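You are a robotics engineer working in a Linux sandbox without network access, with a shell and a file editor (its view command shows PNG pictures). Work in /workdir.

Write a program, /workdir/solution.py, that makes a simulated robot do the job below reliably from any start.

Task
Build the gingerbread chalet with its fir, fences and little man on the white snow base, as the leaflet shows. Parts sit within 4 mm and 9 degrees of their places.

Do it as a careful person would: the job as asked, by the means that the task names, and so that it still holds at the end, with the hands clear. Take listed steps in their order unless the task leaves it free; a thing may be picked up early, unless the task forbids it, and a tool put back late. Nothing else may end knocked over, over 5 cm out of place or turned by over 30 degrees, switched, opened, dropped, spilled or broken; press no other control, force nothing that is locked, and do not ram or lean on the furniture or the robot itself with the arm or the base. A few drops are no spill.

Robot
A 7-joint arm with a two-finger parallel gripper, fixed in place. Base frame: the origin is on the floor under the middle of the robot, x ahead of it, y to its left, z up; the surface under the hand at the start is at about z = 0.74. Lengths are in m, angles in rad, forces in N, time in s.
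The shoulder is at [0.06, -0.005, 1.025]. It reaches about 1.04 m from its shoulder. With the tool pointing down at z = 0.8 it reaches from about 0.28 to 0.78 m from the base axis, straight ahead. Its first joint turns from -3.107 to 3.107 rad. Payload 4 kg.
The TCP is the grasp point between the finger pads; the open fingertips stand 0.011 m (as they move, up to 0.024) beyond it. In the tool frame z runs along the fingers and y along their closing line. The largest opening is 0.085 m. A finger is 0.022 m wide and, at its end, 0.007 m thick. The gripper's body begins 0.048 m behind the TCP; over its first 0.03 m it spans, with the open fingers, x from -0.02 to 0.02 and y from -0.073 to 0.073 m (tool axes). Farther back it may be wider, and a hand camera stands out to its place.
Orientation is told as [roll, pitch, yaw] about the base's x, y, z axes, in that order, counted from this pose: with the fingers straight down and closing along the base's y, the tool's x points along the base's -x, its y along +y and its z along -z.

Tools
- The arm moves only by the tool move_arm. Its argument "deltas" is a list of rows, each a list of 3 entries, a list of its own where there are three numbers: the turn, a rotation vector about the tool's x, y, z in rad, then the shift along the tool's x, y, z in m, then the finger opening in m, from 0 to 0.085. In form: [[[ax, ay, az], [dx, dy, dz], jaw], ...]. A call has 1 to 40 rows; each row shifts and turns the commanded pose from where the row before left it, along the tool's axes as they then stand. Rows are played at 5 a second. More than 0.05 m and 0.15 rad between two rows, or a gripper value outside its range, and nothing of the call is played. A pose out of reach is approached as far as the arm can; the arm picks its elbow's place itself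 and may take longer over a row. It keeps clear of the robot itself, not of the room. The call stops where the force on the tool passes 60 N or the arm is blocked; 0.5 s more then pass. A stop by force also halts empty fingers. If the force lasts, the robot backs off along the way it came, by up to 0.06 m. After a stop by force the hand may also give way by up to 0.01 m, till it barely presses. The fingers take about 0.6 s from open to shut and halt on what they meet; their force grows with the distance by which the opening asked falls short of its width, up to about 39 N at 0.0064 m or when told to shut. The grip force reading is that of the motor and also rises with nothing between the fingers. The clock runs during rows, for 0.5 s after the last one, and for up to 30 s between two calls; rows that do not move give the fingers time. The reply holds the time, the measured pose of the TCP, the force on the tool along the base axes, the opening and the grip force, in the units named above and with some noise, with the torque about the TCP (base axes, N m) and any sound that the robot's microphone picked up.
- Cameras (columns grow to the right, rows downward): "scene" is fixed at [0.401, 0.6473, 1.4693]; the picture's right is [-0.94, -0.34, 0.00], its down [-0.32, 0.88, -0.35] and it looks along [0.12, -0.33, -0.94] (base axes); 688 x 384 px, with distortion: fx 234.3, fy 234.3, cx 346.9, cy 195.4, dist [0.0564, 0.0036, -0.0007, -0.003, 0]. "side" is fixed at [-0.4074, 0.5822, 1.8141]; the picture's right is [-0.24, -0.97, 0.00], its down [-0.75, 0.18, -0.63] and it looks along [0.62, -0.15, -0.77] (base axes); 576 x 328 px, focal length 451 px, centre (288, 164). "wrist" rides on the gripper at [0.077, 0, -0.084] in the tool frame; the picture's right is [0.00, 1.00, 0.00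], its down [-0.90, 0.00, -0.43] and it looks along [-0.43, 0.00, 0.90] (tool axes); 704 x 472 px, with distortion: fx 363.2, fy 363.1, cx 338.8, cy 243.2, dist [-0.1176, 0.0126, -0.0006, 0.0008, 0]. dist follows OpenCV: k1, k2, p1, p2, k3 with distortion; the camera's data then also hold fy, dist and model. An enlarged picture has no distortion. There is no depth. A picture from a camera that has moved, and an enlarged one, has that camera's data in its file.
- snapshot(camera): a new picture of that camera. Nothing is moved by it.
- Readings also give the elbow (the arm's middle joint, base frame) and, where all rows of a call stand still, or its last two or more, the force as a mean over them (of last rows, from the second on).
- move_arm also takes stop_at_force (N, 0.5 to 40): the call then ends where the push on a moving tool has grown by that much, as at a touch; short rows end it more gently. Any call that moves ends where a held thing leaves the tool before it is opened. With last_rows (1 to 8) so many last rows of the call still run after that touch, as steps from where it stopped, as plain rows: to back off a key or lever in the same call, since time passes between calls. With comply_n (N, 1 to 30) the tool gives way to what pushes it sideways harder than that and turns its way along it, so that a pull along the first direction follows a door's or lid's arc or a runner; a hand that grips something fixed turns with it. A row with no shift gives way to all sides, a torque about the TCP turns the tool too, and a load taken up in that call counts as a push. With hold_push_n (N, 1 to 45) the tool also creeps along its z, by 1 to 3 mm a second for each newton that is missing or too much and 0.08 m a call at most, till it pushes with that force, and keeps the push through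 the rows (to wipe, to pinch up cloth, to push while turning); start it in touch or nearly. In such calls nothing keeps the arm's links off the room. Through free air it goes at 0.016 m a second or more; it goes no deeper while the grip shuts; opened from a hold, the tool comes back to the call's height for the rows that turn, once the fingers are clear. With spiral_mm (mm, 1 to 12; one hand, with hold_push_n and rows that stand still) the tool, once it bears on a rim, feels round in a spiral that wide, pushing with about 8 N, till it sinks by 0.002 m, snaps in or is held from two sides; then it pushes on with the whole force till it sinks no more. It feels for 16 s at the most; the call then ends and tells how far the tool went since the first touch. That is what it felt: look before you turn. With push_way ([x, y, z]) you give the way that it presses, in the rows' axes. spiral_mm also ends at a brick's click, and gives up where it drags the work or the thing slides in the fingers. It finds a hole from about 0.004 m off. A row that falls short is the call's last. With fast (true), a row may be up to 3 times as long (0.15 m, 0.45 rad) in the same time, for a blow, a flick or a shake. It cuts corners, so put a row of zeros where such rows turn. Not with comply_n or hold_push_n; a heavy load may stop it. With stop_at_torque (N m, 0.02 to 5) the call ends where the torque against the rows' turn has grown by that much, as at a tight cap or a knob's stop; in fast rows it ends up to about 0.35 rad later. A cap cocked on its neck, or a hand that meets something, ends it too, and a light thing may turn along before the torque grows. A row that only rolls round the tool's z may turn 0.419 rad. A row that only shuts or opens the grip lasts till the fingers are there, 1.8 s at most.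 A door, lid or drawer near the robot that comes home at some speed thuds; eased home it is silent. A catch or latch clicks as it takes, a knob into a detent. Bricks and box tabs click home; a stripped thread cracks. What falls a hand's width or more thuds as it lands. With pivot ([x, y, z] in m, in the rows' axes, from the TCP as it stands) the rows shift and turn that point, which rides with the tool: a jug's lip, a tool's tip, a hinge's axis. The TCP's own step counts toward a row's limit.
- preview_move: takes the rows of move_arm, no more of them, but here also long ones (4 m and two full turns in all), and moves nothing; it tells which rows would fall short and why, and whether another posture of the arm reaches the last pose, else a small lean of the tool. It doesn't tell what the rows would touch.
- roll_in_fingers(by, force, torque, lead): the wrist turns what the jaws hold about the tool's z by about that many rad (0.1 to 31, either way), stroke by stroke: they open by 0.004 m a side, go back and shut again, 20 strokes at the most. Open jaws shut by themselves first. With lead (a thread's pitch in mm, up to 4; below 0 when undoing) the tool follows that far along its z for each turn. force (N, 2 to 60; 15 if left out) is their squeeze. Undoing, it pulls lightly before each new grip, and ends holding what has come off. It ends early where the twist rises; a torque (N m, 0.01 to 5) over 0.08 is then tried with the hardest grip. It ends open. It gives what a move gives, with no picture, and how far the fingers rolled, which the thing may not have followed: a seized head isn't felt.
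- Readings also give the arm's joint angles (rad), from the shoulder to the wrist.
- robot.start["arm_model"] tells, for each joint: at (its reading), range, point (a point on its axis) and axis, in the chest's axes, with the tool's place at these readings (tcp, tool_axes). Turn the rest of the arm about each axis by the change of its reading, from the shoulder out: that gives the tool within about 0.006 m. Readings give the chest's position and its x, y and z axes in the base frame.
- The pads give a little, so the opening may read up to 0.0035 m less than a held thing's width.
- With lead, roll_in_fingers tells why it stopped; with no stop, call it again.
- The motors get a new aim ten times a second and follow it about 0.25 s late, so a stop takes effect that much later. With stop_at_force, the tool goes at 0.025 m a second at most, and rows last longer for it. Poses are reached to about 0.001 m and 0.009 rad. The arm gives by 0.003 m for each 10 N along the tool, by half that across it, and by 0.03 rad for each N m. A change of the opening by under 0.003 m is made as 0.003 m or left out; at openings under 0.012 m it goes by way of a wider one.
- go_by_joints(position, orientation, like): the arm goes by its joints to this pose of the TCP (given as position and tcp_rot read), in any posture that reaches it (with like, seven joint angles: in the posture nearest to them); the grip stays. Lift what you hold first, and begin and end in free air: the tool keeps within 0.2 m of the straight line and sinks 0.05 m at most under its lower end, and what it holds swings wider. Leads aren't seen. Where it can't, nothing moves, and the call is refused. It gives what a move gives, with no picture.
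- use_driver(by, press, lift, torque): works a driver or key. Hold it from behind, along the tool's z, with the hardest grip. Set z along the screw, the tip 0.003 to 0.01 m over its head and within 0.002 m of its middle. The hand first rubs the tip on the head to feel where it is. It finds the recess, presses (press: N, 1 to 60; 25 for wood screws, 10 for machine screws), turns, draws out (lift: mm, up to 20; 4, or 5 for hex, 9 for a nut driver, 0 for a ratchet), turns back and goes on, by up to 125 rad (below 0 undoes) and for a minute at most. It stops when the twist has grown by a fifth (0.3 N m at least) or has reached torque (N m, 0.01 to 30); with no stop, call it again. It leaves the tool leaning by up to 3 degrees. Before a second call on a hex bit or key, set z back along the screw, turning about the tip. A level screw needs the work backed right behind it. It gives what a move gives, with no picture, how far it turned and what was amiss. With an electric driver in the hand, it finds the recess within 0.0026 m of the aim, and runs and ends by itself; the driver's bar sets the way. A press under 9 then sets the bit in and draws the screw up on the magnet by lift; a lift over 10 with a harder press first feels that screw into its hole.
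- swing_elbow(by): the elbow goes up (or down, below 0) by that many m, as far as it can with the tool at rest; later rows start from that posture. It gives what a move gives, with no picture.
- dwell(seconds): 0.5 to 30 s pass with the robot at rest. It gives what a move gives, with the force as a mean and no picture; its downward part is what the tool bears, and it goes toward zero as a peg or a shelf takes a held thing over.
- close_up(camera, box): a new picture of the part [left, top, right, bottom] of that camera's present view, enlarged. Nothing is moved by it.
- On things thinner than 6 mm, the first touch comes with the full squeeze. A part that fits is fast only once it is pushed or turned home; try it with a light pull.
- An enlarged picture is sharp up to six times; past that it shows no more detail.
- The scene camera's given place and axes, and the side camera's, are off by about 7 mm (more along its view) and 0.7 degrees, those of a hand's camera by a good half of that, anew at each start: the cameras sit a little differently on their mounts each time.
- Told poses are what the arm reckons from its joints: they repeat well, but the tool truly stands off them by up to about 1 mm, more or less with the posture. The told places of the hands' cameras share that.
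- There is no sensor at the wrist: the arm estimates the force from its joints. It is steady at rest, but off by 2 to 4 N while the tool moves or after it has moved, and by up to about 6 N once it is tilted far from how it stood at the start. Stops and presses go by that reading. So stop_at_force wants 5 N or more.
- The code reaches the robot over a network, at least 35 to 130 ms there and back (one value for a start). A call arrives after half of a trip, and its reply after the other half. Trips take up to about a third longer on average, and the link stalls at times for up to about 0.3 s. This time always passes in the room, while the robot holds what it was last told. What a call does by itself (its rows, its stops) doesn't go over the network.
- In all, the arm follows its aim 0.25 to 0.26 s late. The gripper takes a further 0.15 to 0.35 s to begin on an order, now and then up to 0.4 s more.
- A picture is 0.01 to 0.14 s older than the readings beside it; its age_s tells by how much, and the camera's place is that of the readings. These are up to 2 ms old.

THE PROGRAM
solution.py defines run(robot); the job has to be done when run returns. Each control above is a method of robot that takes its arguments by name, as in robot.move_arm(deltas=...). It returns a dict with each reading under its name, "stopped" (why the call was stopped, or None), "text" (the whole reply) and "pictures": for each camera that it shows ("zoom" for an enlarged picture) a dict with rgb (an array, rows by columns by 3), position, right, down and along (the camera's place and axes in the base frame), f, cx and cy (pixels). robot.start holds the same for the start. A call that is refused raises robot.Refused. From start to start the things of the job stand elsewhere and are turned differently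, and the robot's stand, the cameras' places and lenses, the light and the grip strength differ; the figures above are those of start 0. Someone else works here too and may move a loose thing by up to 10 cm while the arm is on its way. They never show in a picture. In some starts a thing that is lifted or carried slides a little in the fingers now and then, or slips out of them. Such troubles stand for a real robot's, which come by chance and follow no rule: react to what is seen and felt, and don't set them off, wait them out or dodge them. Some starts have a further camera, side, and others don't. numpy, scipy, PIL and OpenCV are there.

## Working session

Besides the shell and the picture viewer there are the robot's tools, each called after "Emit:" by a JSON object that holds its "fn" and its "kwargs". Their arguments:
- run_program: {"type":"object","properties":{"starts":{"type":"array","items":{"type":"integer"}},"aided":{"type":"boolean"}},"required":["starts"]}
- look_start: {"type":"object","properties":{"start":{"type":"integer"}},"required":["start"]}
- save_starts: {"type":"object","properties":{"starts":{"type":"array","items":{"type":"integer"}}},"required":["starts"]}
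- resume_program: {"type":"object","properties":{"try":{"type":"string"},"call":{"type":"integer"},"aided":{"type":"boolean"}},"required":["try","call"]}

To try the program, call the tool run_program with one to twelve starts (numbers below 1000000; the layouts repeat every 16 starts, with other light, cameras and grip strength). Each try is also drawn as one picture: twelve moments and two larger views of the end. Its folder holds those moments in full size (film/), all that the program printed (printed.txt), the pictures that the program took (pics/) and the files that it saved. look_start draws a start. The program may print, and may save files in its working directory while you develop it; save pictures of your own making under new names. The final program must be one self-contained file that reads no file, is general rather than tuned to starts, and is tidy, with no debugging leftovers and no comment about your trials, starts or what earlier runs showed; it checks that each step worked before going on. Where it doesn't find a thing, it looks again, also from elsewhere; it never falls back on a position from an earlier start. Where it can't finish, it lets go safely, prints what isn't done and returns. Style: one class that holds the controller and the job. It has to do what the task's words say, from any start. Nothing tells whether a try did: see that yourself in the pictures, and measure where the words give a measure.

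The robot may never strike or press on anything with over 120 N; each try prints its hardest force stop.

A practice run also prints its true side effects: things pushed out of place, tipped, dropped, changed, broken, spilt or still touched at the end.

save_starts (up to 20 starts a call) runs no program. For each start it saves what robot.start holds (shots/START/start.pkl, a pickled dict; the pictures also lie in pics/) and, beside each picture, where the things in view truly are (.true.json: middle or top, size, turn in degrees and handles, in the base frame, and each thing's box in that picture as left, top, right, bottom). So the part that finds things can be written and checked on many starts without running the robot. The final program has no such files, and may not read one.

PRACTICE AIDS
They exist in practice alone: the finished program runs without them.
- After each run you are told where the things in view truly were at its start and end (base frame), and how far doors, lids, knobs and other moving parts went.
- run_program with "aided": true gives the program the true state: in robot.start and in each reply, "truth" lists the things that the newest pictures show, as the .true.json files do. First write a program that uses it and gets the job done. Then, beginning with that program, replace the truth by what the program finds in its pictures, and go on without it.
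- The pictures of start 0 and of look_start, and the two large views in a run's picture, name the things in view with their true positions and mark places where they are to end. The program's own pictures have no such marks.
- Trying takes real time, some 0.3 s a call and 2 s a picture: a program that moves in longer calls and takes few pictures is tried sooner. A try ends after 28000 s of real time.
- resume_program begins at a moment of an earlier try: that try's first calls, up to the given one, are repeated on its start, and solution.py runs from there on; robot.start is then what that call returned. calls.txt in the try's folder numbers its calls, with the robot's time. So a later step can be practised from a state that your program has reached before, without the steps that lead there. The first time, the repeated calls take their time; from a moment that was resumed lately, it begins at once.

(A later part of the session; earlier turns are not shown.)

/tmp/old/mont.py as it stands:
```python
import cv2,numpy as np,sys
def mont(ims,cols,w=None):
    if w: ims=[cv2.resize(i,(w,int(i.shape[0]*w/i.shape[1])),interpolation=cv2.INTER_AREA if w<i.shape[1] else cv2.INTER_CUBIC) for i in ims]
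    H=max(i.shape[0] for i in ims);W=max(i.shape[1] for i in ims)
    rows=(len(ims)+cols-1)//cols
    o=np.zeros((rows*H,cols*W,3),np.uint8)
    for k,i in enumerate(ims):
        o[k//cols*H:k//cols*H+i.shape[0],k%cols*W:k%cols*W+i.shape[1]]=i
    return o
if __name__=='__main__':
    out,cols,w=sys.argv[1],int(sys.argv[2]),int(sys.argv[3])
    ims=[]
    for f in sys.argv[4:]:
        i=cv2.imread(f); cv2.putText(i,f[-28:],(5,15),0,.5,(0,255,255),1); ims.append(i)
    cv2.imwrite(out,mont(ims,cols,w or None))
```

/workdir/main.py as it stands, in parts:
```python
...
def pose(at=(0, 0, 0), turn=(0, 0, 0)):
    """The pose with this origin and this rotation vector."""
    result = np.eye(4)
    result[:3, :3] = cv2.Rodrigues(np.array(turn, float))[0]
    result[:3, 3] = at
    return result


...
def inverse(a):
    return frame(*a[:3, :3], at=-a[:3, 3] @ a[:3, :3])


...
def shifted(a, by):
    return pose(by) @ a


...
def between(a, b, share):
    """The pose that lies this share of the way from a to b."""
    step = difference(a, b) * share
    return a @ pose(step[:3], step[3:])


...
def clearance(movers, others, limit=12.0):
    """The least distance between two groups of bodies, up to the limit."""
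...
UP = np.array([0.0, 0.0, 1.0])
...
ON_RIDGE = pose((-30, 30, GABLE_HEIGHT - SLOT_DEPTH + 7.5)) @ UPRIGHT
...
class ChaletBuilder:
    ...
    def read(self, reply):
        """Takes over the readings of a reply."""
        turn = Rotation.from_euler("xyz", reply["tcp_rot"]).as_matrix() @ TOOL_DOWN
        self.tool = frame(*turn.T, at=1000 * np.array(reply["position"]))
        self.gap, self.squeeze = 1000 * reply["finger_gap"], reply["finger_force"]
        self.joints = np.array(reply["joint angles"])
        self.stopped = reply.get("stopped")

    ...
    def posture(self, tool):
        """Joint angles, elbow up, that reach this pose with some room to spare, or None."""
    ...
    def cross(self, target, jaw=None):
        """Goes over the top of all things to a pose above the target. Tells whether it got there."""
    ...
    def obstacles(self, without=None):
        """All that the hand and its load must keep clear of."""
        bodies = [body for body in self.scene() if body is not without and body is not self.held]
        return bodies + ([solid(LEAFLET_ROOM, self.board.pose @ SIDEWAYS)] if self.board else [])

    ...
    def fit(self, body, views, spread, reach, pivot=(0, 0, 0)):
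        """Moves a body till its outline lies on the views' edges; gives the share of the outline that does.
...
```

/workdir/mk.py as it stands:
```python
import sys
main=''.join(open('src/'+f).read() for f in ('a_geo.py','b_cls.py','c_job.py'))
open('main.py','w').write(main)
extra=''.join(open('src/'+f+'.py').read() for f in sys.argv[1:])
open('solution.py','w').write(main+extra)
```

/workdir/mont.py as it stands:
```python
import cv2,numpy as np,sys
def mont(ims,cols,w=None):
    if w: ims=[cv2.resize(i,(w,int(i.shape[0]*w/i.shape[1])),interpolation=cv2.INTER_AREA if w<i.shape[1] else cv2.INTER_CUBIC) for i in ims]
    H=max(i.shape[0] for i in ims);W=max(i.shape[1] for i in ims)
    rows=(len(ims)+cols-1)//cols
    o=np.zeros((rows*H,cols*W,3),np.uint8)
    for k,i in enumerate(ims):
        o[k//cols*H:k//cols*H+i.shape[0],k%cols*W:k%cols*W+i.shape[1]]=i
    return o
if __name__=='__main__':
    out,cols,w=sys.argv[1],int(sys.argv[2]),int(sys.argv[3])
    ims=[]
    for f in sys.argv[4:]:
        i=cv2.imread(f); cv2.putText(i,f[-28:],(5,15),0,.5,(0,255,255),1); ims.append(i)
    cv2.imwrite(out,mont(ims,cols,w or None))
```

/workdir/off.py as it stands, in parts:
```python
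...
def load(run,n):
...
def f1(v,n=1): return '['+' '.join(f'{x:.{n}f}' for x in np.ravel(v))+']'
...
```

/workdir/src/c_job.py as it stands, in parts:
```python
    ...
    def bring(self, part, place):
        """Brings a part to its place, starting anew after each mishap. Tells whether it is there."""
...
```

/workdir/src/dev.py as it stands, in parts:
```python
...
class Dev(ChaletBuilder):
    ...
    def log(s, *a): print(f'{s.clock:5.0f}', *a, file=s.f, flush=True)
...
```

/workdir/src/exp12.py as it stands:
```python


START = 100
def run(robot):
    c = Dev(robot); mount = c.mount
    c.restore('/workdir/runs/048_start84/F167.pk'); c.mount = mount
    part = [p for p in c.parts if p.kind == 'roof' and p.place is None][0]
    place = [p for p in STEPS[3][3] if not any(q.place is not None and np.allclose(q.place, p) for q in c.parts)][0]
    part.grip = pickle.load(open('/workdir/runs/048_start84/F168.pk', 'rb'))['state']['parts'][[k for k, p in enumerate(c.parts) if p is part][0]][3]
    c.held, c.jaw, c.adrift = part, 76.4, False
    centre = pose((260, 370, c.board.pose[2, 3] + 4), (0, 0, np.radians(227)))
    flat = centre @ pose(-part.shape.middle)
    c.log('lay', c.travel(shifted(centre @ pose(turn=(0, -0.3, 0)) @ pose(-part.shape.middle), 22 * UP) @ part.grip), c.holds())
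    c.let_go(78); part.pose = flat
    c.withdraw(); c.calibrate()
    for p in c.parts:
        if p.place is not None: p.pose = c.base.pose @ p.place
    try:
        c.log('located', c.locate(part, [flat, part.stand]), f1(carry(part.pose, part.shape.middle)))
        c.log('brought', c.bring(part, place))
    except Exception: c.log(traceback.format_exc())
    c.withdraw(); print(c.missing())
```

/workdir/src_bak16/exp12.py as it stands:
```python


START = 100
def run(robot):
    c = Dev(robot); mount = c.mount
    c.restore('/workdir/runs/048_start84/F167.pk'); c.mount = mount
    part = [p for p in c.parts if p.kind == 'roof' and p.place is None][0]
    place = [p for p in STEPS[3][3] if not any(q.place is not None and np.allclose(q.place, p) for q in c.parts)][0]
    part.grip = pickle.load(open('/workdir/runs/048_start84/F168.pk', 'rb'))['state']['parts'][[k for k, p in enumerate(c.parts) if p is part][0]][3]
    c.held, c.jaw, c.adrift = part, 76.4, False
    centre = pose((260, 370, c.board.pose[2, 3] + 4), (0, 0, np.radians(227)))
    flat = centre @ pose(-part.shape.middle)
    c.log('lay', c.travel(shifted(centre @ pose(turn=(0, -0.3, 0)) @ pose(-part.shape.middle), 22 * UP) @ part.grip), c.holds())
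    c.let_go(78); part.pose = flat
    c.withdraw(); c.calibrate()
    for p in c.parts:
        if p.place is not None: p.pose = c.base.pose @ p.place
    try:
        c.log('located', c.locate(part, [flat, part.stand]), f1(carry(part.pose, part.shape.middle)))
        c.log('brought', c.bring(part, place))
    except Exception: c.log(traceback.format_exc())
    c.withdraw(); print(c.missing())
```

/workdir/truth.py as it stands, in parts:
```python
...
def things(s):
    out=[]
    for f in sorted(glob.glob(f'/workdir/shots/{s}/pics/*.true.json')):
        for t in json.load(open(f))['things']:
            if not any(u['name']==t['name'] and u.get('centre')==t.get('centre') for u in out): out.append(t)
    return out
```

```bash
cd /workdir && cat > t48.py <<'EOF'
import re,glob,numpy as np,collections
rows=[]
for f in sorted(glob.glob('runs/0[345]*/log.txt')):
    run=f.split('/')[1]
    if int(run[:3])<33 or int(run[:3])>55: continue
    kind=None;k=0
    for line in open(f):
        m=re.search(r'PICK c\d+ (\w+) \[(.*?)\] \[(.*?)\] \[(.*?)\] cost [\d.]+ (\w+)',line)
        if m: kind=m[1];k=0;at=np.array(m[2].split(),float);way=np.array(m[3].split(),float);final=m[5]
        m=re.search(r'watch \[(.*?)\]\[(.*?)\].*\] ([\d.]+)/([\d.]+)',line)
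        if m and kind:
            k+=1
            if k==1: rows.append((run,kind,at,way,final,np.array(m[1].split(),float),np.array(m[2].split(),float),float(m[3]),float(m[4])))
cnt=collections.Counter((r[1],r[7]>60) for r in rows); big=collections.Counter((r[1],r[7]>60) for r in rows if np.linalg.norm(r[5])>2.6)
for k in cnt: print(k,cnt[k],big[k])
for r in rows:
    if np.linalg.norm(r[5])>2.6: print(r[0],r[1],r[2].astype(int),r[3],r[4][0],r[5].round(1),r[6].astype(int),'along tool %.1f'%(r[5]@r[3]),r[7],r[8])
EOF
python3 t48.py
```

```text
('gable', False) 135 2
('wall', False) 134 1
('door', False) 74 0
('roof', False) 157 4
('roof', True) 67 9
('candy', False) 66 0
('lower_fir', False) 67 0
('upper_fir', False) 68 0
('fence', False) 135 0
('man', False) 67 0
033_start25 roof [-7 39 12] [ 0.64  0.   -0.77] T [ 4.1  0.1 -0.1] [-1 -5  3] along tool 2.7 75.9 3.4
033_start26 roof [ 7 39 12] [-0.64  0.   -0.77] T [-0.3 -0.6 -2.6] [ 2 52 -1] along tool 2.2 75.3 4.4
033_start31 roof [-7 39 12] [ 0.64  0.   -0.77] T [ 0.4 -0.7 -6.8] [-1  4  1] along tool 5.5 76.0 4.3
034_start38 roof [ 7 39 13] [-0.64  0.   -0.77] T [ 0.4 -0.5 -2.6] [ 1 17  0] along tool 1.8 76.0 4.2
044_start51 gable [ 0 87  0] [ 0. -1.  0.] T [ 1.8  2.4 -0. ] [-1  1  4] along tool -2.4 9.7 3.9
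044_start53 roof [-7 39 13] [ 0.64  0.   -0.77] T [ 3.3 -0.8 -3.2] [ 0  3 -8] along tool 4.6 75.9 4.1
044_start61 roof [ 8 39 13] [-0.77  0.   -0.64] T [-5.  -0.6 -1.4] [-2 10  4] along tool 4.8 76.0 3.7
045_start59 wall [ 0 53  0] [ 0. -1.  0.] T [-1.4  3.8  1.4] [0 6 3] along tool -3.8 8.0 5.8
045_start59 roof [-7 39 12] [ 0.64  0.   -0.77] T [4.5 0.  0.9] [ -4 -19   9] along tool 2.2 76.0 4.2
045_start60 gable [ 0 87  0] [ 0. -1.  0.] T [ 2.6  0.4 -0.5] [ 5 -2  5] along tool -0.5 9.5 4.6
046_start67 roof [ 0 65  0] [ 0. -1.  0.] T [-5.3  0.   0.3] [ 3  2 13] along tool 0.0 7.6 4.2
046_start67 roof [ 0 65  0] [ 0. -1.  0.] T [-5.3  0.8  0.3] [  3   2 -71] along tool -0.8 8.0 3.7
046_start71 roof [-8 39 13] [ 0.77  0.   -0.64] T [ 2.8  0.4 -6. ] [ 0 51  3] along tool 5.9 75.6 5.1
046_start73 roof [ 3 65  0] [-0.17 -0.98  0.  ] T [-2.7  0.3 -0. ] [-3  4 -2] along tool 0.2 7.5 3.9
048_start83 roof [ 0 65  0] [ 0. -1.  0.] T [-8.4  1.   0. ] [  0   5 -95] along tool -1.0 7.6 4.1
048_start84 roof [ 7 39 12] [-0.64  0.   -0.77] T [-5.6 -0.1 -0.1] [0 3 4] along tool 3.7 75.9 4.1
```

```bash
cd /workdir && python3 mk.py && cat > t49.py <<'EOF'
# fine clearance along the arch of each across-roof carry
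from off import *
import re,glob,sys
def carries(run):
    kind=None; last=None
    for line in open(f'runs/{run}/log.txt'):
        m=re.search(r'PICK c\d+ (\w+)',line)
        if m: kind=m[1]; first=None; k=0
        m=re.search(r'fit(\d+) L\[\d+\] \w+(\*?)',line)
        if m and kind:
            if m[2] and first is None: first=int(m[1])
        m=re.search(r'watch \[(.*?)\]\[(.*?)\].*\] ([\d.]+)/([\d.]+)',line)
        if m and kind:
            k+=1
            if k==1: yield kind,first,np.array(m[1].split(),float),float(m[3])
def arch_of(run,n,gap):
    c,b,views,d=load(run,n); c.gap=gap; end=views[0].tool
    st=pickle.load(open(f'runs/{run}/F{n-1:03d}.pk','rb'))['state']; where=st['parts'][d['who']][0]
    start=shifted(where@b.grip,UP*28); c.aim=c.tool=start; q=c.posture(start)
    if q is None: return None
    c.joints=q; c.adrift=False; paths=[]
    def follow(path,*a,**k): paths.append([c.aim]+list(path)); c.aim=path[-1]; return True
    c.follow=follow; c.straighten=lambda *a:None
    c.cross(end); path=paths[-1]; things=c.obstacles()
    fine=[between(a,e,s) for a,e in zip(path,path[1:]) for s in (0,.25,.5,.75)]
    cl=[clearance(c.load(t)[-1:],things,40) for t in fine]
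    return min(cl),fine[int(np.argmin(cl))][:3,3],len(path),c,fine
if __name__=='__main__':
  for run in sys.argv[1:]:
    for kind,n,slide,gap in carries(run):
        if gap>60 and kind=='roof':
            r=arch_of(run,n,gap)
            print(run,'slide %.1f'%np.linalg.norm(slide),r and ('clear %.1f'%r[0],f1(r[1],0),r[2]),flush=True)
EOF
python3 t49.py $(ls runs | grep -E "^(044|046|048)_") 2>&1 | tail -40
```

```text
044_start48 slide 1.7 ('clear 40.0', '[273 458 969]', 30)
044_start49 slide 0.5 ('clear 40.0', '[393 597 1063]', 19)
044_start50 slide 0.3 ('clear 27.6', '[512 -23 960]', 18)
044_start51 slide 0.7 ('clear 31.3', '[380 201 836]', 34)
044_start52 slide 0.2 ('clear 16.4', '[335 255 908]', 34)
044_start53 slide 4.7 ('clear 13.5', '[484 184 953]', 16)
044_start54 slide 0.6 ('clear 40.0', '[200 526 969]', 20)
044_start55 slide 0.3 ('clear 19.4', '[530 -179 943]', 15)
044_start56 slide 0.3 ('clear 40.0', '[275 458 970]', 30)
044_start57 slide 0.2 ('clear 18.5', '[542 380 925]', 20)
044_start61 slide 5.2 ('clear 24.6', '[364 262 874]', 44)
044_start63 slide 0.3 ('clear 14.2', '[348 524 899]', 23)
046_start62 slide 0.4 ('clear 26.3', '[431 -71 928]', 21)
046_start64 slide 0.3 ('clear 40.0', '[274 458 970]', 30)
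046_start65 slide 0.1 ('clear 40.0', '[394 598 1063]', 19)
046_start66 slide 0.6 ('clear 28.1', '[511 -27 959]', 17)
046_start67 slide 0.7 ('clear 31.8', '[385 196 836]', 34)
046_start68 slide 0.4 ('clear 15.1', '[335 256 907]', 34)
046_start69 slide 0.4 ('clear 13.4', '[486 184 953]', 16)
046_start70 slide 0.7 ('clear 40.0', '[200 524 968]', 21)
046_start71 slide 6.6 ('clear 18.8', '[530 -177 946]', 15)
046_start72 slide 0.5 ('clear 40.0', '[273 458 970]', 30)
046_start73 slide 1.3 ('clear 20.7', '[541 383 925]', 20)
046_start74 slide 0.1 ('clear 10.7', '[308 391 919]', 34)
048_start75 slide 0.6 ('clear 32.2', '[385 318 931]', 21)
048_start76 slide 1.8 ('clear 26.5', '[396 241 933]', 41)
048_start77 slide 0.6 ('clear 21.8', '[457 285 925]', 33)
048_start78 slide 0.3 ('clear 24.0', '[432 -75 928]', 22)
048_start79 slide 0.2 ('clear 26.0', '[354 529 916]', 22)
048_start80 slide 0.4 ('clear 40.0', '[272 458 970]', 30)
048_start81 slide 1.4 ('clear 40.0', '[396 597 1063]', 19)
048_start82 slide 2.5 ('clear 27.8', '[514 -23 961]', 18)
048_start83 slide 1.4 ('clear 31.9', '[383 200 836]', 34)
048_start84 slide 5.6 ('clear 15.3', '[336 257 908]', 35)
048_start85 slide 0.5 ('clear 13.5', '[484 183 953]', 16)
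048_start86 slide 0.6 ('clear 40.0', '[200 525 968]', 21)
```

```bash
cd /workdir && cat > t50.py <<'EOF'
from t49 import *
for run in ('048_start84','044_start53','044_start61','046_start71','033_start31','033_start25','045_start59','034_start38','033_start26'):
    for kind,n,slide,gap in carries(run):
        if gap>60 and kind=='roof':
            m,at,_,c,fine=arch_of(run,n,gap); things=c.obstacles()
            cl=[clearance(c.load(t)[-1:],things,40) for t in fine]; k=int(np.argmin(cl))
            each=[clearance(c.load(fine[k])[-1:],[o],60) for o in things]; o=things[int(np.argmin(each))]
            roof=fine[k]@inverse(c.held.grip)
            print(run,f1(slide),'min %.0f at'%m,k,'of',len(fine),f1(at,0),getattr(o,'kind',o.colour),f1(o.pose[:3,3],0),'down in roof',f1(-roof[2,:3],2))
            if run=='048_start84': print([ (f1(t[:3,3],0),round(x)) for t,x in list(zip(fine,cl))[20:60:2]])
EOF
python3 t50.py 2>&1 | cut -c1-900
```

```text
048_start84 [-5.6 -0.1 -0.1] min 15 at 39 of 136 [336 257 908] gable [426 314 767] down in roof [-0.63 -0.44 -0.63]
[('[329 364 949]', 30), ('[333 352 944]', 27), ('[336 340 940]', 23), ('[338 328 935]', 19), ('[340 316 931]', 17), ('[340 305 927]', 18), ('[341 293 922]', 20), ('[340 282 918]', 23), ('[339 272 914]', 27), ('[337 262 910]', 18), ('[335 252 906]', 16), ('[331 243 903]', 20), ('[328 234 899]', 28), ('[324 226 896]', 39), ('[320 218 892]', 40), ('[315 211 889]', 40), ('[310 204 886]', 40), ('[305 199 884]', 40), ('[299 193 881]', 40), ('[293 189 879]', 40)]
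044_start53 [3.3 -0.8 -3.2] min 13 at 38 of 60 [484 184 953] roof [533 80 820] down in roof [0.53 -0.76 -0.37]
044_start61 [-5.0 -0.6 -1.4] min 25 at 112 of 172 [364 262 874] snow [498 328 778] down in roof [-0.96 -0.08 -0.27]
046_start71 [2.8 0.4 -6.0] min 19 at 49 of 56 [530 -177 946] roof [526 -124 821] down in roof [0.10 -0.76 -0.64]
033_start31 [0.4 -0.7 -6.8] min 28 at 56 of 84 [354 530 918] roof [401 569 820] down in roof [0.16 -0.05 -0.99]
033_start25 [4.1 0.1 -0.1] min 19 at 52 of 76 [540 380 925] roof [548 441 819] down in roof [0.30 -0.03 -0.95]
045_start59 [4.5 0.0 0.9] min 35 at 52 of 80 [388 323 932] roof [427 391 818] down in roof [0.38 -0.08 -0.92]
034_start38 [0.4 -0.5 -2.6] min 40 at 0 of 80 [199 523 967] marble [0 0 0] down in roof [-1.00 0.00 0.00]
033_start26 [-0.3 -0.6 -2.6] min 22 at 29 of 140 [304 384 926] gable [337 470 766] down in roof [-0.77 -0.47 -0.43]
```

```bash
cd /workdir && python3 - <<'EOF'
s=open('src/exp12.py').read()
s=s.replace("        c.log('brought', c.bring(part, place))\n","        c.log('brought', c.bring(part, place))\n        candy = [p for p in c.parts if p.kind == 'candy'][0]\n        if part.place is not None: c.bring(candy, ON_RIDGE)\n")
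open('src/exp12.py','w').write(s)
EOF
python3 mk.py dev exp12
```

```text
(no output)
```

Emit:
{"fn": "resume_program", "kwargs": {"try": "055_start100", "call": 373}}

```text
start 100: the program ran to its end; ended at 792 s after 151 calls; force stops 0; side effects: none; picture: runs/062_start100/film.png
truly, at the start (base frame, m): snow base middle [0.444, 0.34, 0.765], turned 37.0 degrees; gingerbread gable middle [0.299, 0.527, 0.805], turned -45.0 degrees; gingerbread wall middle [0.221, 0.449, 0.781], turned -45.0 degrees; gingerbread roof middle [0.199, 0.597, 0.791], turned -45.0 degrees; white chocolate fence middle [0.599, 0.12, 0.772], turned -45.0 degrees; gingerbread gable middle [0.337, 0.567, 0.805], turned -45.0 degrees; gingerbread wall middle [0.26, 0.488, 0.781], turned -45.0 degrees; gingerbread roof middle [0.241, 0.64, 0.791], turned -45.0 degrees; white chocolate fence middle [0.637, 0.159, 0.772], turned -45.0 degrees; candy stick middle [0.15, 0.548, 0.766], turned -126.0 degrees; chocolate door middle [0.676, 0.198, 0.779], turned -45.0 degrees; fir half with a split top middle [0.573, 0.257, 0.79], turned -45.0 degrees; fir half with a split foot middle [0.611, 0.296, 0.799], turned -45.0 degrees; gingerbread man middle [0.513, 0.197, 0.787], turned -45.0 degrees; chalet board middle [0.413, 0.359, 0.752], turned -45.0 degrees
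truly, at the end (base frame, m): snow base middle [0.444, 0.34, 0.765], turned 37.0 degrees; gingerbread gable middle [0.378, 0.378, 0.819], turned -143.0 degrees; gingerbread roof middle [0.427, 0.366, 0.847], turned 127.0 degrees; white chocolate fence middle [0.599, 0.12, 0.772], turned -45.0 degrees; gingerbread gable middle [0.427, 0.314, 0.819], turned -143.0 degrees; gingerbread wall middle [0.371, 0.322, 0.795], turned -53.0 degrees; gingerbread roof middle [0.377, 0.328, 0.847], turned -53.0 degrees; white chocolate fence middle [0.637, 0.159, 0.772], turned -45.0 degrees; candy stick middle [0.403, 0.345, 0.88], turned -143.0 degrees; fir half with a split top middle [0.573, 0.257, 0.79], turned -45.0 degrees; fir half with a split foot middle [0.611, 0.296, 0.799], turned -45.0 degrees; gingerbread man middle [0.513, 0.197, 0.787], turned -45.0 degrees; chalet board middle [0.413, 0.359, 0.752], turned -45.0 degrees; chalet leaflet middle [0.627, 0.58, 0.873], turned -55.0 degrees
['lower_fir', 'upper_fir', 'fence', 'fence', 'man']
```

```bash
cd /workdir && python3 mk.py && cp solution.py sol_final2.py && diff sol_final.py solution.py; python3 -m pyflakes solution.py 2>/dev/null; awk 'length>120' solution.py | wc -l
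```

```text
1056a1057,1059
>         height = self.over_ground(part, part.pose)
>         if abs(height) < 3:  # it rests on the ground
>             part.pose = shifted(part.pose, -height * UP)
1097,1098d1099
<         height = self.over_ground(part, part.pose)
<         part.pose = shifted(part.pose, -UP * height * (abs(height) < 3))
1128c1129,1132
<         if self.lies_flat(part) and kind != "roof":
---
>         if self.lies_flat(part) and kind == "roof":
>             holds += [(1 + abs(x) / 20 + abs(tilt), y_axis, (x, 39, pad_corner(tilt) - 2.2), tilt, 0, ROOF_WIDTH)
>                       for tilt in tilts[::2] for x in (-30, -15, 15, 30)]
>         elif self.lies_flat(part):
0
```

Emit:
{"fn": "run_program", "kwargs": {"starts": [102,103,104,105,106,107,108,109,110,111,112,113]}}

```text
start 102: the program ran to its end; ended at 933 s after 640 calls; force stops 0; side effects: none; picture: runs/063_start102/film.png
truly, at the start (base frame, m): snow base middle [0.407, 0.449, 0.765], turned -45.0 degrees; gingerbread gable middle [0.286, 0.612, 0.805], turned -45.0 degrees; gingerbread wall middle [0.209, 0.534, 0.781], turned -45.0 degrees; gingerbread roof middle [0.187, 0.682, 0.791], turned -45.0 degrees; white chocolate fence middle [0.583, 0.202, 0.772], turned -45.0 degrees; gingerbread gable middle [0.325, 0.651, 0.805], turned -45.0 degrees; gingerbread wall middle [0.247, 0.573, 0.781], turned -45.0 degrees; gingerbread roof middle [0.23, 0.725, 0.791], turned -45.0 degrees; white chocolate fence middle [0.622, 0.24, 0.772], turned -45.0 degrees; candy stick middle [0.138, 0.633, 0.766], turned -116.0 degrees; chocolate door middle [0.661, 0.279, 0.779], turned -45.0 degrees; fir half with a split top middle [0.559, 0.339, 0.79],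 turned -45.0 degrees; fir half with a split foot middle [0.598, 0.378, 0.799], turned -45.0 degrees; gingerbread man middle [0.499, 0.279, 0.787], turned -45.0 degrees; chalet board middle [0.4, 0.442, 0.752], turned -45.0 degrees
truly, at the end (base frame, m): snow base middle [0.407, 0.449, 0.765], turned -45.0 degrees; gingerbread gable middle [0.435, 0.52, 0.819], turned -45.0 degrees; gingerbread wall middle [0.435, 0.464, 0.795], turned -135.0 degrees; gingerbread roof middle [0.429, 0.47, 0.847], turned 45.0 degrees; white chocolate fence middle [0.302, 0.455, 0.786], turned -45.0 degrees; gingerbread gable middle [0.379, 0.463, 0.819], turned -45.0 degrees; gingerbread wall middle [0.379, 0.521, 0.795], turned -135.0 degrees; gingerbread roof middle [0.385, 0.514, 0.847], turned -135.0 degrees; white chocolate fence middle [0.369, 0.387, 0.786], turned -45.0 degrees; candy stick middle [0.407, 0.492, 0.88], turned 148.0 degrees; chocolate door middle [0.368, 0.454, 0.793], turned -45.0 degrees; fir half with a split top middle [0.486, 0.419, 0.804], turned -45.0 degrees; fir half with a split foot middle [0.487, 0.418, 0.813], turned 45.0 degrees; gingerbread man middle [0.426, 0.359, 0.801], turned -45.0 degrees; chalet board middle [0.4, 0.442, 0.752], turned -45.0 degrees; chalet leaflet middle [0.659, 0.613, 0.873], turned -49.0 degrees
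The chalet is built.

start 103: the program ran to its end; ended at 1095 s after 734 calls; force stops 0; side effects: none; picture: runs/063_start103/film.png
truly, at the start (base frame, m): snow base middle [0.499, -0.216, 0.765], turned -87.0 degrees; gingerbread gable middle [0.521, -0.015, 0.805], turned -87.0 degrees; gingerbread wall middle [0.411, -0.019, 0.781], turned -87.0 degrees; gingerbread roof middle [0.495, 0.104, 0.791], turned -87.0 degrees; white chocolate fence middle [0.463, -0.518, 0.772], turned -87.0 degrees; gingerbread gable middle [0.576, -0.012, 0.805], turned -87.0 degrees; gingerbread wall middle [0.466, -0.017, 0.781], turned -87.0 degrees; gingerbread roof middle [0.555, 0.107, 0.791], turned -87.0 degrees; white chocolate fence middle [0.518, -0.515, 0.772], turned -87.0 degrees; candy stick middle [0.425, 0.101, 0.766], turned -158.0 degrees; chocolate door middle [0.573, -0.513, 0.779], turned -87.0 degrees; fir half with a split top middle [0.538, -0.399, 0.79], turned -87.0 degrees; fir half with a split foot middle [0.593, -0.397, 0.799], turned -87.0 degrees; gingerbread man middle [0.453, -0.403, 0.787], turned -87.0 degrees; chalet board middle [0.49, -0.216, 0.752], turned -87.0 degrees
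truly, at the end (base frame, m): snow base middle [0.499, -0.216, 0.765], turned -87.0 degrees; gingerbread gable middle [0.569, -0.182, 0.819], turned -87.0 degrees; gingerbread wall middle [0.529, -0.225, 0.795], turned 3.0 degrees; gingerbread roof middle [0.527, -0.153, 0.847], turned -177.0 degrees; white chocolate fence middle [0.426, -0.141, 0.786], turned -87.0 degrees; gingerbread gable middle [0.488, -0.186, 0.819], turned -87.0 degrees; gingerbread wall middle [0.526, -0.145, 0.795], turned 3.0 degrees; gingerbread roof middle [0.531, -0.215, 0.847], turned 3.0 degrees; white chocolate fence middle [0.43, -0.236, 0.786], turned -87.0 degrees; candy stick middle [0.529, -0.184, 0.88], turned -88.0 degrees; chocolate door middle [0.475, -0.186, 0.793], turned -87.0 degrees; fir half with a split top middle [0.538, -0.292, 0.804], turned -87.0 degrees; fir half with a split foot middle [0.538, -0.292, 0.813], turned 3.0 degrees; gingerbread man middle [0.453, -0.295, 0.801], turned -88.0 degrees; chalet board middle [0.489, -0.216, 0.752], turned -87.0 degrees; chalet leaflet middle [0.782, -0.268, 0.873], turned -87.0 degrees
The chalet is built.

start 104: the program ran to its end; ended at 968 s after 630 calls; force stops 0; side effects: none; picture: runs/063_start104/film.png
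truly, at the start (base frame, m): snow base middle [0.442, 0.343, 0.765], turned -45.0 degrees; gingerbread gable middle [0.322, 0.506, 0.805], turned -45.0 degrees; gingerbread wall middle [0.244, 0.428, 0.781], turned -45.0 degrees; gingerbread roof middle [0.223, 0.576, 0.791], turned -45.0 degrees; white chocolate fence middle [0.619, 0.095, 0.772], turned -45.0 degrees; gingerbread gable middle [0.361, 0.544, 0.805], turned -45.0 degrees; gingerbread wall middle [0.283, 0.467, 0.781], turned -45.0 degrees; gingerbread roof middle [0.265, 0.619, 0.791], turned -45.0 degrees; white chocolate fence middle [0.658, 0.134, 0.772], turned -45.0 degrees; candy stick middle [0.173, 0.527, 0.766], turned -116.0 degrees; chocolate door middle [0.697, 0.173, 0.779], turned -45.0 degrees; fir half with a split top middle [0.594, 0.233, 0.79], turned -45.0 degrees; fir half with a split foot middle [0.633, 0.272, 0.799], turned -45.0 degrees; gingerbread man middle [0.534, 0.173, 0.787], turned -45.0 degrees
truly, at the end (base frame, m): snow base middle [0.442, 0.343, 0.765], turned -45.0 degrees; gingerbread gable middle [0.47, 0.414, 0.819], turned 135.0 degrees; gingerbread wall middle [0.47, 0.358, 0.795], turned -135.0 degrees; gingerbread roof middle [0.464, 0.363, 0.847], turned 45.0 degrees; white chocolate fence middle [0.337, 0.349, 0.786], turned -45.0 degrees; gingerbread gable middle [0.413, 0.357, 0.819], turned 135.0 degrees; gingerbread wall middle [0.413, 0.414, 0.795], turned -135.0 degrees; gingerbread roof middle [0.42, 0.408, 0.847], turned -135.0 degrees; white chocolate fence middle [0.405, 0.281, 0.786], turned -45.0 degrees; candy stick middle [0.442, 0.386, 0.88], turned -175.0 degrees; chocolate door middle [0.405, 0.347, 0.793], turned -45.0 degrees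; fir half with a split top middle [0.522, 0.313, 0.804], turned -45.0 degrees; fir half with a split foot middle [0.522, 0.313, 0.813], turned 45.0 degrees; gingerbread man middle [0.461, 0.252, 0.801], turned -45.0 degrees; chalet board middle [0.435, 0.336, 0.752], turned -45.0 degrees; chalet leaflet middle [0.668, 0.546, 0.873], turned -31.0 degrees
The chalet is built.

start 105: the program ran to its end; ended at 1074 s after 711 calls; force stops 0; side effects: none; picture: runs/063_start105/film.png
truly, at the start (base frame, m): snow base middle [0.592, 0.358, 0.765], turned -43.0 degrees; gingerbread gable middle [0.449, 0.514, 0.805], turned -45.0 degrees; gingerbread wall middle [0.371, 0.437, 0.781], turned -45.0 degrees; gingerbread roof middle [0.35, 0.585, 0.791], turned -45.0 degrees; white chocolate fence middle [0.745, 0.104, 0.772], turned -45.0 degrees; gingerbread gable middle [0.488, 0.553, 0.805], turned -45.0 degrees; gingerbread wall middle [0.41, 0.476, 0.781], turned -45.0 degrees; gingerbread roof middle [0.393, 0.628, 0.791], turned -45.0 degrees; white chocolate fence middle [0.784, 0.143, 0.772], turned -45.0 degrees; candy stick middle [0.301, 0.536, 0.766], turned -127.0 degrees; chocolate door middle [0.823, 0.182, 0.779], turned -45.0 degrees; fir half with a split top middle [0.721, 0.242, 0.79], turned -45.0 degrees; fir half with a split foot middle [0.76, 0.281, 0.799], turned -45.0 degrees; gingerbread man middle [0.661, 0.182, 0.787], turned -45.0 degrees; chalet board middle [0.562, 0.345, 0.752], turned -45.0 degrees
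truly, at the end (base frame, m): snow base middle [0.592, 0.358, 0.765], turned -43.0 degrees; gingerbread gable middle [0.563, 0.372, 0.819], turned 137.0 degrees; gingerbread wall middle [0.62, 0.374, 0.795], turned -133.0 degrees; gingerbread roof middle [0.568, 0.423, 0.847], turned -133.0 degrees; white chocolate fence middle [0.487, 0.36, 0.786], turned -43.0 degrees; gingerbread gable middle [0.618, 0.431, 0.819], turned 137.0 degrees; gingerbread wall middle [0.561, 0.428, 0.795], turned -133.0 degrees; gingerbread roof middle [0.614, 0.381, 0.847], turned 47.0 degrees; white chocolate fence middle [0.558, 0.294, 0.786], turned -42.0 degrees; candy stick middle [0.591, 0.401, 0.88], turned -63.0 degrees; chocolate door middle [0.555, 0.361, 0.793], turned -43.0 degrees; fir half with a split top middle [0.673, 0.331, 0.804], turned -42.0 degrees; fir half with a split foot middle [0.673, 0.33, 0.813], turned 48.0 degrees; gingerbread man middle [0.616, 0.269, 0.801], turned -43.0 degrees; chalet board middle [0.562, 0.345, 0.752], turned -45.0 degrees; chalet leaflet middle [0.742, 0.617, 0.873], turned -29.0 degrees
The chalet is built.

start 106: the program ran to its end; ended at 1281 s after 895 calls; force stops 0; side effects: none; picture: runs/063_start106/film.png
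truly, at the start (base frame, m): snow base middle [0.412, 0.464, 0.765], turned 61.0 degrees; gingerbread gable middle [0.293, 0.6, 0.805], turned -44.0 degrees; gingerbread wall middle [0.216, 0.522, 0.781], turned -44.0 degrees; gingerbread roof middle [0.194, 0.67, 0.791], turned -44.0 degrees; white chocolate fence middle [0.594, 0.193, 0.772], turned -44.0 degrees; gingerbread gable middle [0.332, 0.64, 0.805], turned -44.0 degrees; gingerbread wall middle [0.255, 0.561, 0.781], turned -44.0 degrees; gingerbread roof middle [0.236, 0.713, 0.791], turned -44.0 degrees; white chocolate fence middle [0.633, 0.232, 0.772], turned -44.0 degrees; candy stick middle [0.145, 0.62, 0.766], turned -119.0 degrees; chocolate door middle [0.671, 0.272, 0.779], turned -44.0 degrees; fir half with a split top middle [0.568, 0.331, 0.79], turned -44.0 degrees; fir half with a split foot middle [0.607, 0.37, 0.799], turned -44.0 degrees; gingerbread man middle [0.508, 0.27, 0.787], turned -44.0 degrees
truly, at the end (base frame, m): snow base middle [0.412, 0.464, 0.765], turned 61.0 degrees; gingerbread gable middle [0.336, 0.472, 0.819], turned -119.0 degrees; gingerbread wall middle [0.391, 0.487, 0.795], turned 152.0 degrees; gingerbread roof middle [0.387, 0.48, 0.847], turned 151.0 degrees; white chocolate fence middle [0.436, 0.362, 0.786], turned 61.0 degrees; gingerbread gable middle [0.406, 0.433, 0.819], turned -119.0 degrees; gingerbread wall middle [0.351, 0.417, 0.795], turned 151.0 degrees; gingerbread roof middle [0.356, 0.425, 0.847], turned -29.0 degrees; white chocolate fence middle [0.482, 0.447, 0.786], turned 61.0 degrees; candy stick middle [0.371, 0.453, 0.88], turned -79.0 degrees; chocolate door middle [0.418, 0.426, 0.793], turned 62.0 degrees; fir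 half with a split top middle [0.418, 0.55, 0.804], turned 62.0 degrees; fir half with a split foot middle [0.418, 0.55, 0.813], turned -28.0 degrees; gingerbread man middle [0.493, 0.509, 0.801], turned 62.0 degrees; chalet board middle [0.408, 0.432, 0.752], turned -44.0 degrees; chalet leaflet middle [0.679, 0.581, 0.873], turned -40.0 degrees
The chalet is built.

start 107: the program ran to its end; ended at 1061 s after 764 calls; force stops 0; side effects: none; picture: runs/063_start107/film.png
truly, at the start (base frame, m): snow base middle [0.471, 0.306, 0.765], turned -44.0 degrees; gingerbread gable middle [0.347, 0.465, 0.805], turned -44.0 degrees; gingerbread wall middle [0.271, 0.386, 0.781], turned -44.0 degrees; gingerbread roof middle [0.246, 0.533, 0.791], turned -44.0 degrees; white chocolate fence middle [0.654, 0.063, 0.772], turned -44.0 degrees; gingerbread gable middle [0.385, 0.505, 0.805], turned -44.0 degrees; gingerbread wall middle [0.309, 0.425, 0.781], turned -44.0 degrees; gingerbread roof middle [0.287, 0.577, 0.791], turned -44.0 degrees; white chocolate fence middle [0.692, 0.102, 0.772], turned -44.0 degrees; candy stick middle [0.198, 0.483, 0.766], turned -114.0 degrees; chocolate door middle [0.73, 0.142, 0.779], turned -44.0 degrees; fir half with a split top middle [0.626, 0.2, 0.79], turned -44.0 degrees; fir half with a split foot middle [0.663, 0.24, 0.799], turned -44.0 degrees; gingerbread man middle [0.567, 0.138, 0.787], turned -44.0 degrees; chalet board middle [0.464, 0.298, 0.752], turned -44.0 degrees
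truly, at the end (base frame, m): snow base middle [0.471, 0.306, 0.765], turned -44.0 degrees; gingerbread gable middle [0.497, 0.377, 0.819], turned 136.0 degrees; gingerbread wall middle [0.498, 0.32, 0.795], turned -133.0 degrees; gingerbread roof middle [0.447, 0.37, 0.847], turned -134.0 degrees; white chocolate fence middle [0.366, 0.309, 0.786], turned -43.0 degrees; gingerbread gable middle [0.442, 0.319, 0.819], turned 136.0 degrees; gingerbread wall middle [0.441, 0.375, 0.795], turned -134.0 degrees; gingerbread roof middle [0.493, 0.327, 0.847], turned 46.0 degrees; white chocolate fence middle [0.435, 0.243, 0.786], turned -44.0 degrees; candy stick middle [0.47, 0.349, 0.88], turned -122.0 degrees; chocolate door middle [0.433, 0.31, 0.793], turned -43.0 degrees; fir half with a split top middle [0.551, 0.278, 0.804], turned -44.0 degrees; fir half with a split foot middle [0.552, 0.277, 0.813], turned 46.0 degrees; gingerbread man middle [0.493, 0.215, 0.801], turned -44.0 degrees; chalet board middle [0.464, 0.298, 0.752], turned -44.0 degrees
The chalet is built.

start 108: the program ran to its end; ended at 1095 s after 676 calls; force stops 0; side effects: none; picture: runs/063_start108/film.png
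truly, at the start (base frame, m): snow base middle [0.535, 0.27, 0.765], turned 43.0 degrees; gingerbread gable middle [0.406, 0.483, 0.805], turned -46.0 degrees; gingerbread wall middle [0.327, 0.407, 0.781], turned -46.0 degrees; gingerbread roof middle [0.308, 0.556, 0.791], turned -46.0 degrees; white chocolate fence middle [0.695, 0.068, 0.772], turned -46.0 degrees; gingerbread gable middle [0.446, 0.522, 0.805], turned -46.0 degrees; gingerbread wall middle [0.366, 0.445, 0.781], turned -46.0 degrees; gingerbread roof middle [0.351, 0.598, 0.791], turned -46.0 degrees; white chocolate fence middle [0.735, 0.106, 0.772], turned -46.0 degrees; candy stick middle [0.258, 0.507, 0.766], turned -60.0 degrees; chocolate door middle [0.775, 0.144, 0.779], turned -46.0 degrees; fir half with a split top middle [0.673, 0.206, 0.79], turned -46.0 degrees; fir half with a split foot middle [0.713, 0.245, 0.799], turned -46.0 degrees; gingerbread man middle [0.612, 0.147, 0.787], turned -46.0 degrees; chalet board middle [0.516, 0.312, 0.752], turned -46.0 degrees
truly, at the end (base frame, m): snow base middle [0.535, 0.27, 0.765], turned 43.0 degrees; gingerbread gable middle [0.52, 0.243, 0.819], turned -137.0 degrees; gingerbread wall middle [0.522, 0.299, 0.795], turned 133.0 degrees; gingerbread roof middle [0.516, 0.293, 0.847], turned 133.0 degrees; white chocolate fence middle [0.526, 0.166, 0.786], turned 43.0 degrees; gingerbread gable middle [0.465, 0.302, 0.819], turned -137.0 degrees; gingerbread wall middle [0.463, 0.244, 0.795], turned 133.0 degrees; gingerbread roof middle [0.469, 0.252, 0.847], turned -47.0 degrees; white chocolate fence middle [0.596, 0.231, 0.786], turned 43.0 degrees; candy stick middle [0.493, 0.272, 0.88], turned -15.0 degrees;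 chocolate door middle [0.529, 0.233, 0.793], turned 43.0 degrees; fir half with a split top middle [0.568, 0.349, 0.804], turned 43.0 degrees; fir half with a split foot middle [0.568, 0.35, 0.813], turned -47.0 degrees; gingerbread man middle [0.627, 0.287, 0.801], turned 43.0 degrees; chalet board middle [0.516, 0.312, 0.752], turned -46.0 degrees; chalet leaflet middle [0.76, 0.481, 0.873], turned -47.0 degrees
The chalet is built.

start 109: the program ran to its end; ended at 1032 s after 667 calls; force stops 0; side effects: none; picture: runs/063_start109/film.png
truly, at the start (base frame, m): snow base middle [0.497, 0.328, 0.765], turned -148.0 degrees; gingerbread gable middle [0.398, 0.498, 0.805], turned -45.0 degrees; gingerbread wall middle [0.32, 0.42, 0.781], turned -45.0 degrees; gingerbread roof middle [0.299, 0.569, 0.791], turned -45.0 degrees; white chocolate fence middle [0.695, 0.088, 0.772], turned -45.0 degrees; gingerbread gable middle [0.437, 0.537, 0.805], turned -45.0 degrees; gingerbread wall middle [0.359, 0.459, 0.781], turned -45.0 degrees; gingerbread roof middle [0.341, 0.611, 0.791], turned -45.0 degrees; white chocolate fence middle [0.734, 0.127, 0.772], turned -45.0 degrees; candy stick middle [0.249, 0.519, 0.766], turned -65.0 degrees; chocolate door middle [0.773, 0.166, 0.779], turned -45.0 degrees; fir half with a split top middle [0.67, 0.226, 0.79], turned -45.0 degrees; fir half with a split foot middle [0.709, 0.265, 0.799], turned -45.0 degrees; gingerbread man middle [0.61, 0.166, 0.787], turned -45.0 degrees
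truly, at the end (base frame, m): snow base middle [0.497, 0.328, 0.765], turned -148.0 degrees; gingerbread gable middle [0.56, 0.285, 0.819], turned -148.0 degrees; gingerbread wall middle [0.505, 0.298, 0.795], turned -58.0 degrees; gingerbread roof middle [0.565, 0.335, 0.847], turned 122.0 degrees; white chocolate fence middle [0.526, 0.429, 0.786], turned -148.0 degrees; gingerbread gable middle [0.518, 0.353, 0.819], turned -148.0 degrees; gingerbread wall middle [0.572, 0.34, 0.795], turned -58.0 degrees; gingerbread roof middle [0.512, 0.303, 0.847], turned -58.0 degrees; white chocolate fence middle [0.445, 0.379, 0.786], turned -149.0 degrees; candy stick middle [0.539, 0.319, 0.88], turned -148.0 degrees; chocolate door middle [0.511, 0.364, 0.793], turned -148.0 degrees; fir half with a split top middle [0.449, 0.258, 0.804], turned 32.0 degrees; fir half with a split foot middle [0.449, 0.258, 0.813], turned 122.0 degrees; gingerbread man middle [0.404, 0.33, 0.801], turned -148.0 degrees; chalet board middle [0.511, 0.328, 0.752], turned -45.0 degrees; chalet leaflet middle [0.725, 0.564, 0.873], turned -35.0 degrees
The chalet is built.

start 110: the program ran to its end; ended at 976 s after 656 calls; force stops 0; side effects: none; picture: runs/063_start110/film.png
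truly, at the start (base frame, m): snow base middle [0.496, -0.139, 0.765], turned -89.0 degrees; gingerbread gable middle [0.521, 0.062, 0.805], turned -89.0 degrees; gingerbread wall middle [0.411, 0.059, 0.781], turned -89.0 degrees; gingerbread roof middle [0.498, 0.182, 0.791], turned -89.0 degrees; white chocolate fence middle [0.453, -0.44, 0.772], turned -89.0 degrees; gingerbread gable middle [0.576, 0.063, 0.805], turned -89.0 degrees; gingerbread wall middle [0.466, 0.061, 0.781], turned -89.0 degrees; gingerbread roof middle [0.558, 0.183, 0.791], turned -89.0 degrees; white chocolate fence middle [0.508, -0.438, 0.772], turned -89.0 degrees; candy stick middle [0.428, 0.18, 0.766], turned -159.0 degrees; chocolate door middle [0.563, -0.437, 0.779], turned -89.0 degrees; fir half with a split top middle [0.53, -0.323, 0.79], turned -89.0 degrees; fir half with a split foot middle [0.585, -0.321, 0.799], turned -89.0 degrees; gingerbread man middle [0.446, -0.325, 0.787], turned -89.0 degrees; chalet board middle [0.486, -0.139, 0.752], turned -89.0 degrees; chalet leaflet middle [0.792, -0.014, 0.873], turned -93.0 degrees
truly, at the end (base frame, m): snow base middle [0.496, -0.139, 0.765], turned -89.0 degrees; gingerbread gable middle [0.565, -0.107, 0.819], turned 92.0 degrees; gingerbread wall middle [0.527, -0.147, 0.795], turned -178.0 degrees; gingerbread roof middle [0.525, -0.076, 0.847], turned -179.0 degrees; white chocolate fence middle [0.424, -0.063, 0.786], turned -89.0 degrees; gingerbread gable middle [0.485, -0.108, 0.819], turned 91.0 degrees; gingerbread wall middle [0.524, -0.067, 0.795], turned -178.0 degrees; gingerbread roof middle [0.527, -0.139, 0.847], turned 1.0 degrees; white chocolate fence middle [0.426, -0.158, 0.786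], turned -89.0 degrees; candy stick middle [0.526, -0.107, 0.88], turned 0.0 degrees; chocolate door middle [0.472, -0.109, 0.793], turned -88.0 degrees; fir half with a split top middle [0.533, -0.216, 0.804], turned -89.0 degrees; fir half with a split foot middle [0.532, -0.216, 0.813], turned 2.0 degrees; gingerbread man middle [0.448, -0.217, 0.801], turned -88.0 degrees; chalet board middle [0.486, -0.139, 0.752], turned -89.0 degrees
The chalet is built.

start 111: the program ran to its end; ended at 1199 s after 752 calls; force stops 0; side effects: none; picture: runs/063_start111/film.png
truly, at the start (base frame, m): snow base middle [0.442, 0.484, 0.765], turned -45.0 degrees; gingerbread gable middle [0.322, 0.647, 0.805], turned -45.0 degrees; gingerbread wall middle [0.244, 0.569, 0.781], turned -45.0 degrees; gingerbread roof middle [0.223, 0.718, 0.791], turned -45.0 degrees; white chocolate fence middle [0.619, 0.237, 0.772], turned -45.0 degrees; gingerbread gable middle [0.361, 0.686, 0.805], turned -45.0 degrees; gingerbread wall middle [0.283, 0.608, 0.781], turned -45.0 degrees; gingerbread roof middle [0.265, 0.76, 0.791], turned -45.0 degrees; white chocolate fence middle [0.658, 0.276, 0.772], turned -45.0 degrees; candy stick middle [0.173, 0.668, 0.766], turned -116.0 degrees; chocolate door middle [0.697, 0.315, 0.779], turned -45.0 degrees; fir half with a split top middle [0.594, 0.375, 0.79], turned -45.0 degrees; fir half with a split foot middle [0.633, 0.414, 0.799], turned -45.0 degrees; gingerbread man middle [0.534, 0.315, 0.787], turned -45.0 degrees; chalet board middle [0.435, 0.477, 0.752], turned -45.0 degrees
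truly, at the end (base frame, m): snow base middle [0.442, 0.484, 0.765], turned -45.0 degrees; gingerbread gable middle [0.413, 0.499, 0.819], turned -45.0 degrees; gingerbread wall middle [0.47, 0.499, 0.795], turned -135.0 degrees; gingerbread roof middle [0.419, 0.549, 0.847], turned -135.0 degrees; white chocolate fence middle [0.337, 0.49, 0.786], turned -45.0 degrees; gingerbread gable middle [0.47, 0.555, 0.819], turned -45.0 degrees; gingerbread wall middle [0.414, 0.555, 0.795], turned -135.0 degrees; gingerbread roof middle [0.464, 0.505, 0.847], turned 45.0 degrees; white chocolate fence middle [0.405, 0.422, 0.786], turned -45.0 degrees; candy stick middle [0.442, 0.528, 0.88], turned -120.0 degrees; chocolate door middle [0.404, 0.489, 0.793], turned -45.0 degrees; fir half with a split top middle [0.522, 0.453, 0.804], turned -45.0 degrees; fir half with a split foot middle [0.522, 0.454, 0.813], turned 45.0 degrees; gingerbread man middle [0.461, 0.394, 0.801], turned -45.0 degrees; chalet board middle [0.435, 0.477, 0.752], turned -45.0 degrees; chalet leaflet middle [0.699, 0.639, 0.873], turned -45.0 degrees
The chalet is built.

start 112: the program ran to its end; ended at 973 s after 661 calls; force stops 0; side effects: none; picture: runs/063_start112/film.png
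truly, at the start (base frame, m): snow base middle [0.442, 0.343, 0.765], turned -45.0 degrees; gingerbread gable middle [0.322, 0.506, 0.805], turned -45.0 degrees; gingerbread wall middle [0.244, 0.428, 0.781], turned -45.0 degrees; gingerbread roof middle [0.223, 0.576, 0.791], turned -45.0 degrees; white chocolate fence middle [0.619, 0.095, 0.772], turned -45.0 degrees; gingerbread gable middle [0.361, 0.544, 0.805], turned -45.0 degrees; gingerbread wall middle [0.283, 0.467, 0.781], turned -45.0 degrees; gingerbread roof middle [0.265, 0.619, 0.791], turned -45.0 degrees; white chocolate fence middle [0.658, 0.134, 0.772], turned -45.0 degrees; candy stick middle [0.173, 0.527, 0.766], turned -116.0 degrees; chocolate door middle [0.697, 0.173, 0.779], turned -45.0 degrees; fir half with a split top middle [0.594, 0.233, 0.79], turned -45.0 degrees; fir half with a split foot middle [0.633, 0.272, 0.799], turned -45.0 degrees; gingerbread man middle [0.534, 0.173, 0.787], turned -45.0 degrees; chalet board middle [0.435, 0.336, 0.752], turned -45.0 degrees
truly, at the end (base frame, m): snow base middle [0.442, 0.343, 0.765], turned -45.0 degrees; gingerbread gable middle [0.471, 0.414, 0.819], turned -45.0 degrees; gingerbread wall middle [0.471, 0.358, 0.795], turned -135.0 degrees; gingerbread roof middle [0.464, 0.363, 0.847], turned 45.0 degrees; white chocolate fence middle [0.337, 0.349, 0.786], turned -45.0 degrees; gingerbread gable middle [0.414, 0.356, 0.819], turned -45.0 degrees; gingerbread wall middle [0.414, 0.414, 0.795], turned -135.0 degrees; gingerbread roof middle [0.42, 0.407, 0.848], turned -135.0 degrees; white chocolate fence middle [0.405, 0.281, 0.786], turned -45.0 degrees; candy stick middle [0.442, 0.385, 0.88], turned -117.0 degrees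; chocolate door middle [0.404, 0.348, 0.793], turned -45.0 degrees; fir half with a split top middle [0.522, 0.312, 0.804], turned -45.0 degrees; fir half with a split foot middle [0.521, 0.313, 0.813], turned 45.0 degrees; gingerbread man middle [0.462, 0.253, 0.801], turned -45.0 degrees; chalet board middle [0.435, 0.336, 0.752], turned -45.0 degrees; chalet leaflet middle [0.624, 0.587, 0.873], turned -51.0 degrees
The chalet is built.

start 113: the program ran to its end; ended at 1074 s after 708 calls; force stops 0; side effects: none; picture: runs/063_start113/film.png
truly, at the start (base frame, m): snow base middle [0.582, 0.332, 0.765], turned -44.0 degrees; gingerbread gable middle [0.46, 0.494, 0.805], turned -44.0 degrees; gingerbread wall middle [0.383, 0.415, 0.781], turned -44.0 degrees; gingerbread roof middle [0.361, 0.563, 0.791], turned -44.0 degrees; white chocolate fence middle [0.761, 0.086, 0.772], turned -44.0 degrees; gingerbread gable middle [0.499, 0.533, 0.805], turned -44.0 degrees; gingerbread wall middle [0.422, 0.454, 0.781], turned -44.0 degrees; gingerbread roof middle [0.403, 0.606, 0.791], turned -44.0 degrees; white chocolate fence middle [0.8, 0.126, 0.772], turned -44.0 degrees; candy stick middle [0.312, 0.513, 0.766], turned -115.0 degrees; chocolate door middle [0.838, 0.165, 0.779], turned -44.0 degrees; fir half with a split top middle [0.735, 0.224, 0.79], turned -44.0 degrees; fir half with a split foot middle [0.774, 0.263, 0.799], turned -44.0 degrees; gingerbread man middle [0.676, 0.163, 0.787], turned -44.0 degrees; chalet board middle [0.575, 0.325, 0.752], turned -44.0 degrees
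truly, at the end (base frame, m): snow base middle [0.582, 0.332, 0.765], turned -44.0 degrees; gingerbread gable middle [0.61, 0.404, 0.819], turned 135.0 degrees; gingerbread wall middle [0.611, 0.347, 0.795], turned -134.0 degrees; gingerbread roof middle [0.56, 0.397, 0.847], turned -135.0 degrees; white chocolate fence middle [0.478, 0.337, 0.786], turned -44.0 degrees; gingerbread gable middle [0.553, 0.346, 0.819], turned 135.0 degrees; gingerbread wall middle [0.554, 0.403, 0.795], turned -134.0 degrees; gingerbread roof middle [0.605, 0.354, 0.847], turned 45.0 degrees; white chocolate fence middle [0.546, 0.27, 0.786], turned -44.0 degrees; candy stick middle [0.582, 0.375, 0.88], turned -155.0 degrees; chocolate door middle [0.544, 0.337, 0.793], turned -44.0 degrees; fir half with a split top middle [0.662, 0.303, 0.804], turned -44.0 degrees; fir half with a split foot middle [0.662, 0.303, 0.813], turned 46.0 degrees; gingerbread man middle [0.602, 0.242, 0.801], turned -45.0 degrees; chalet board middle [0.575, 0.325, 0.752], turned -44.0 degrees; chalet leaflet middle [0.803, 0.539, 0.873], turned -49.0 degrees
The chalet is built.
```

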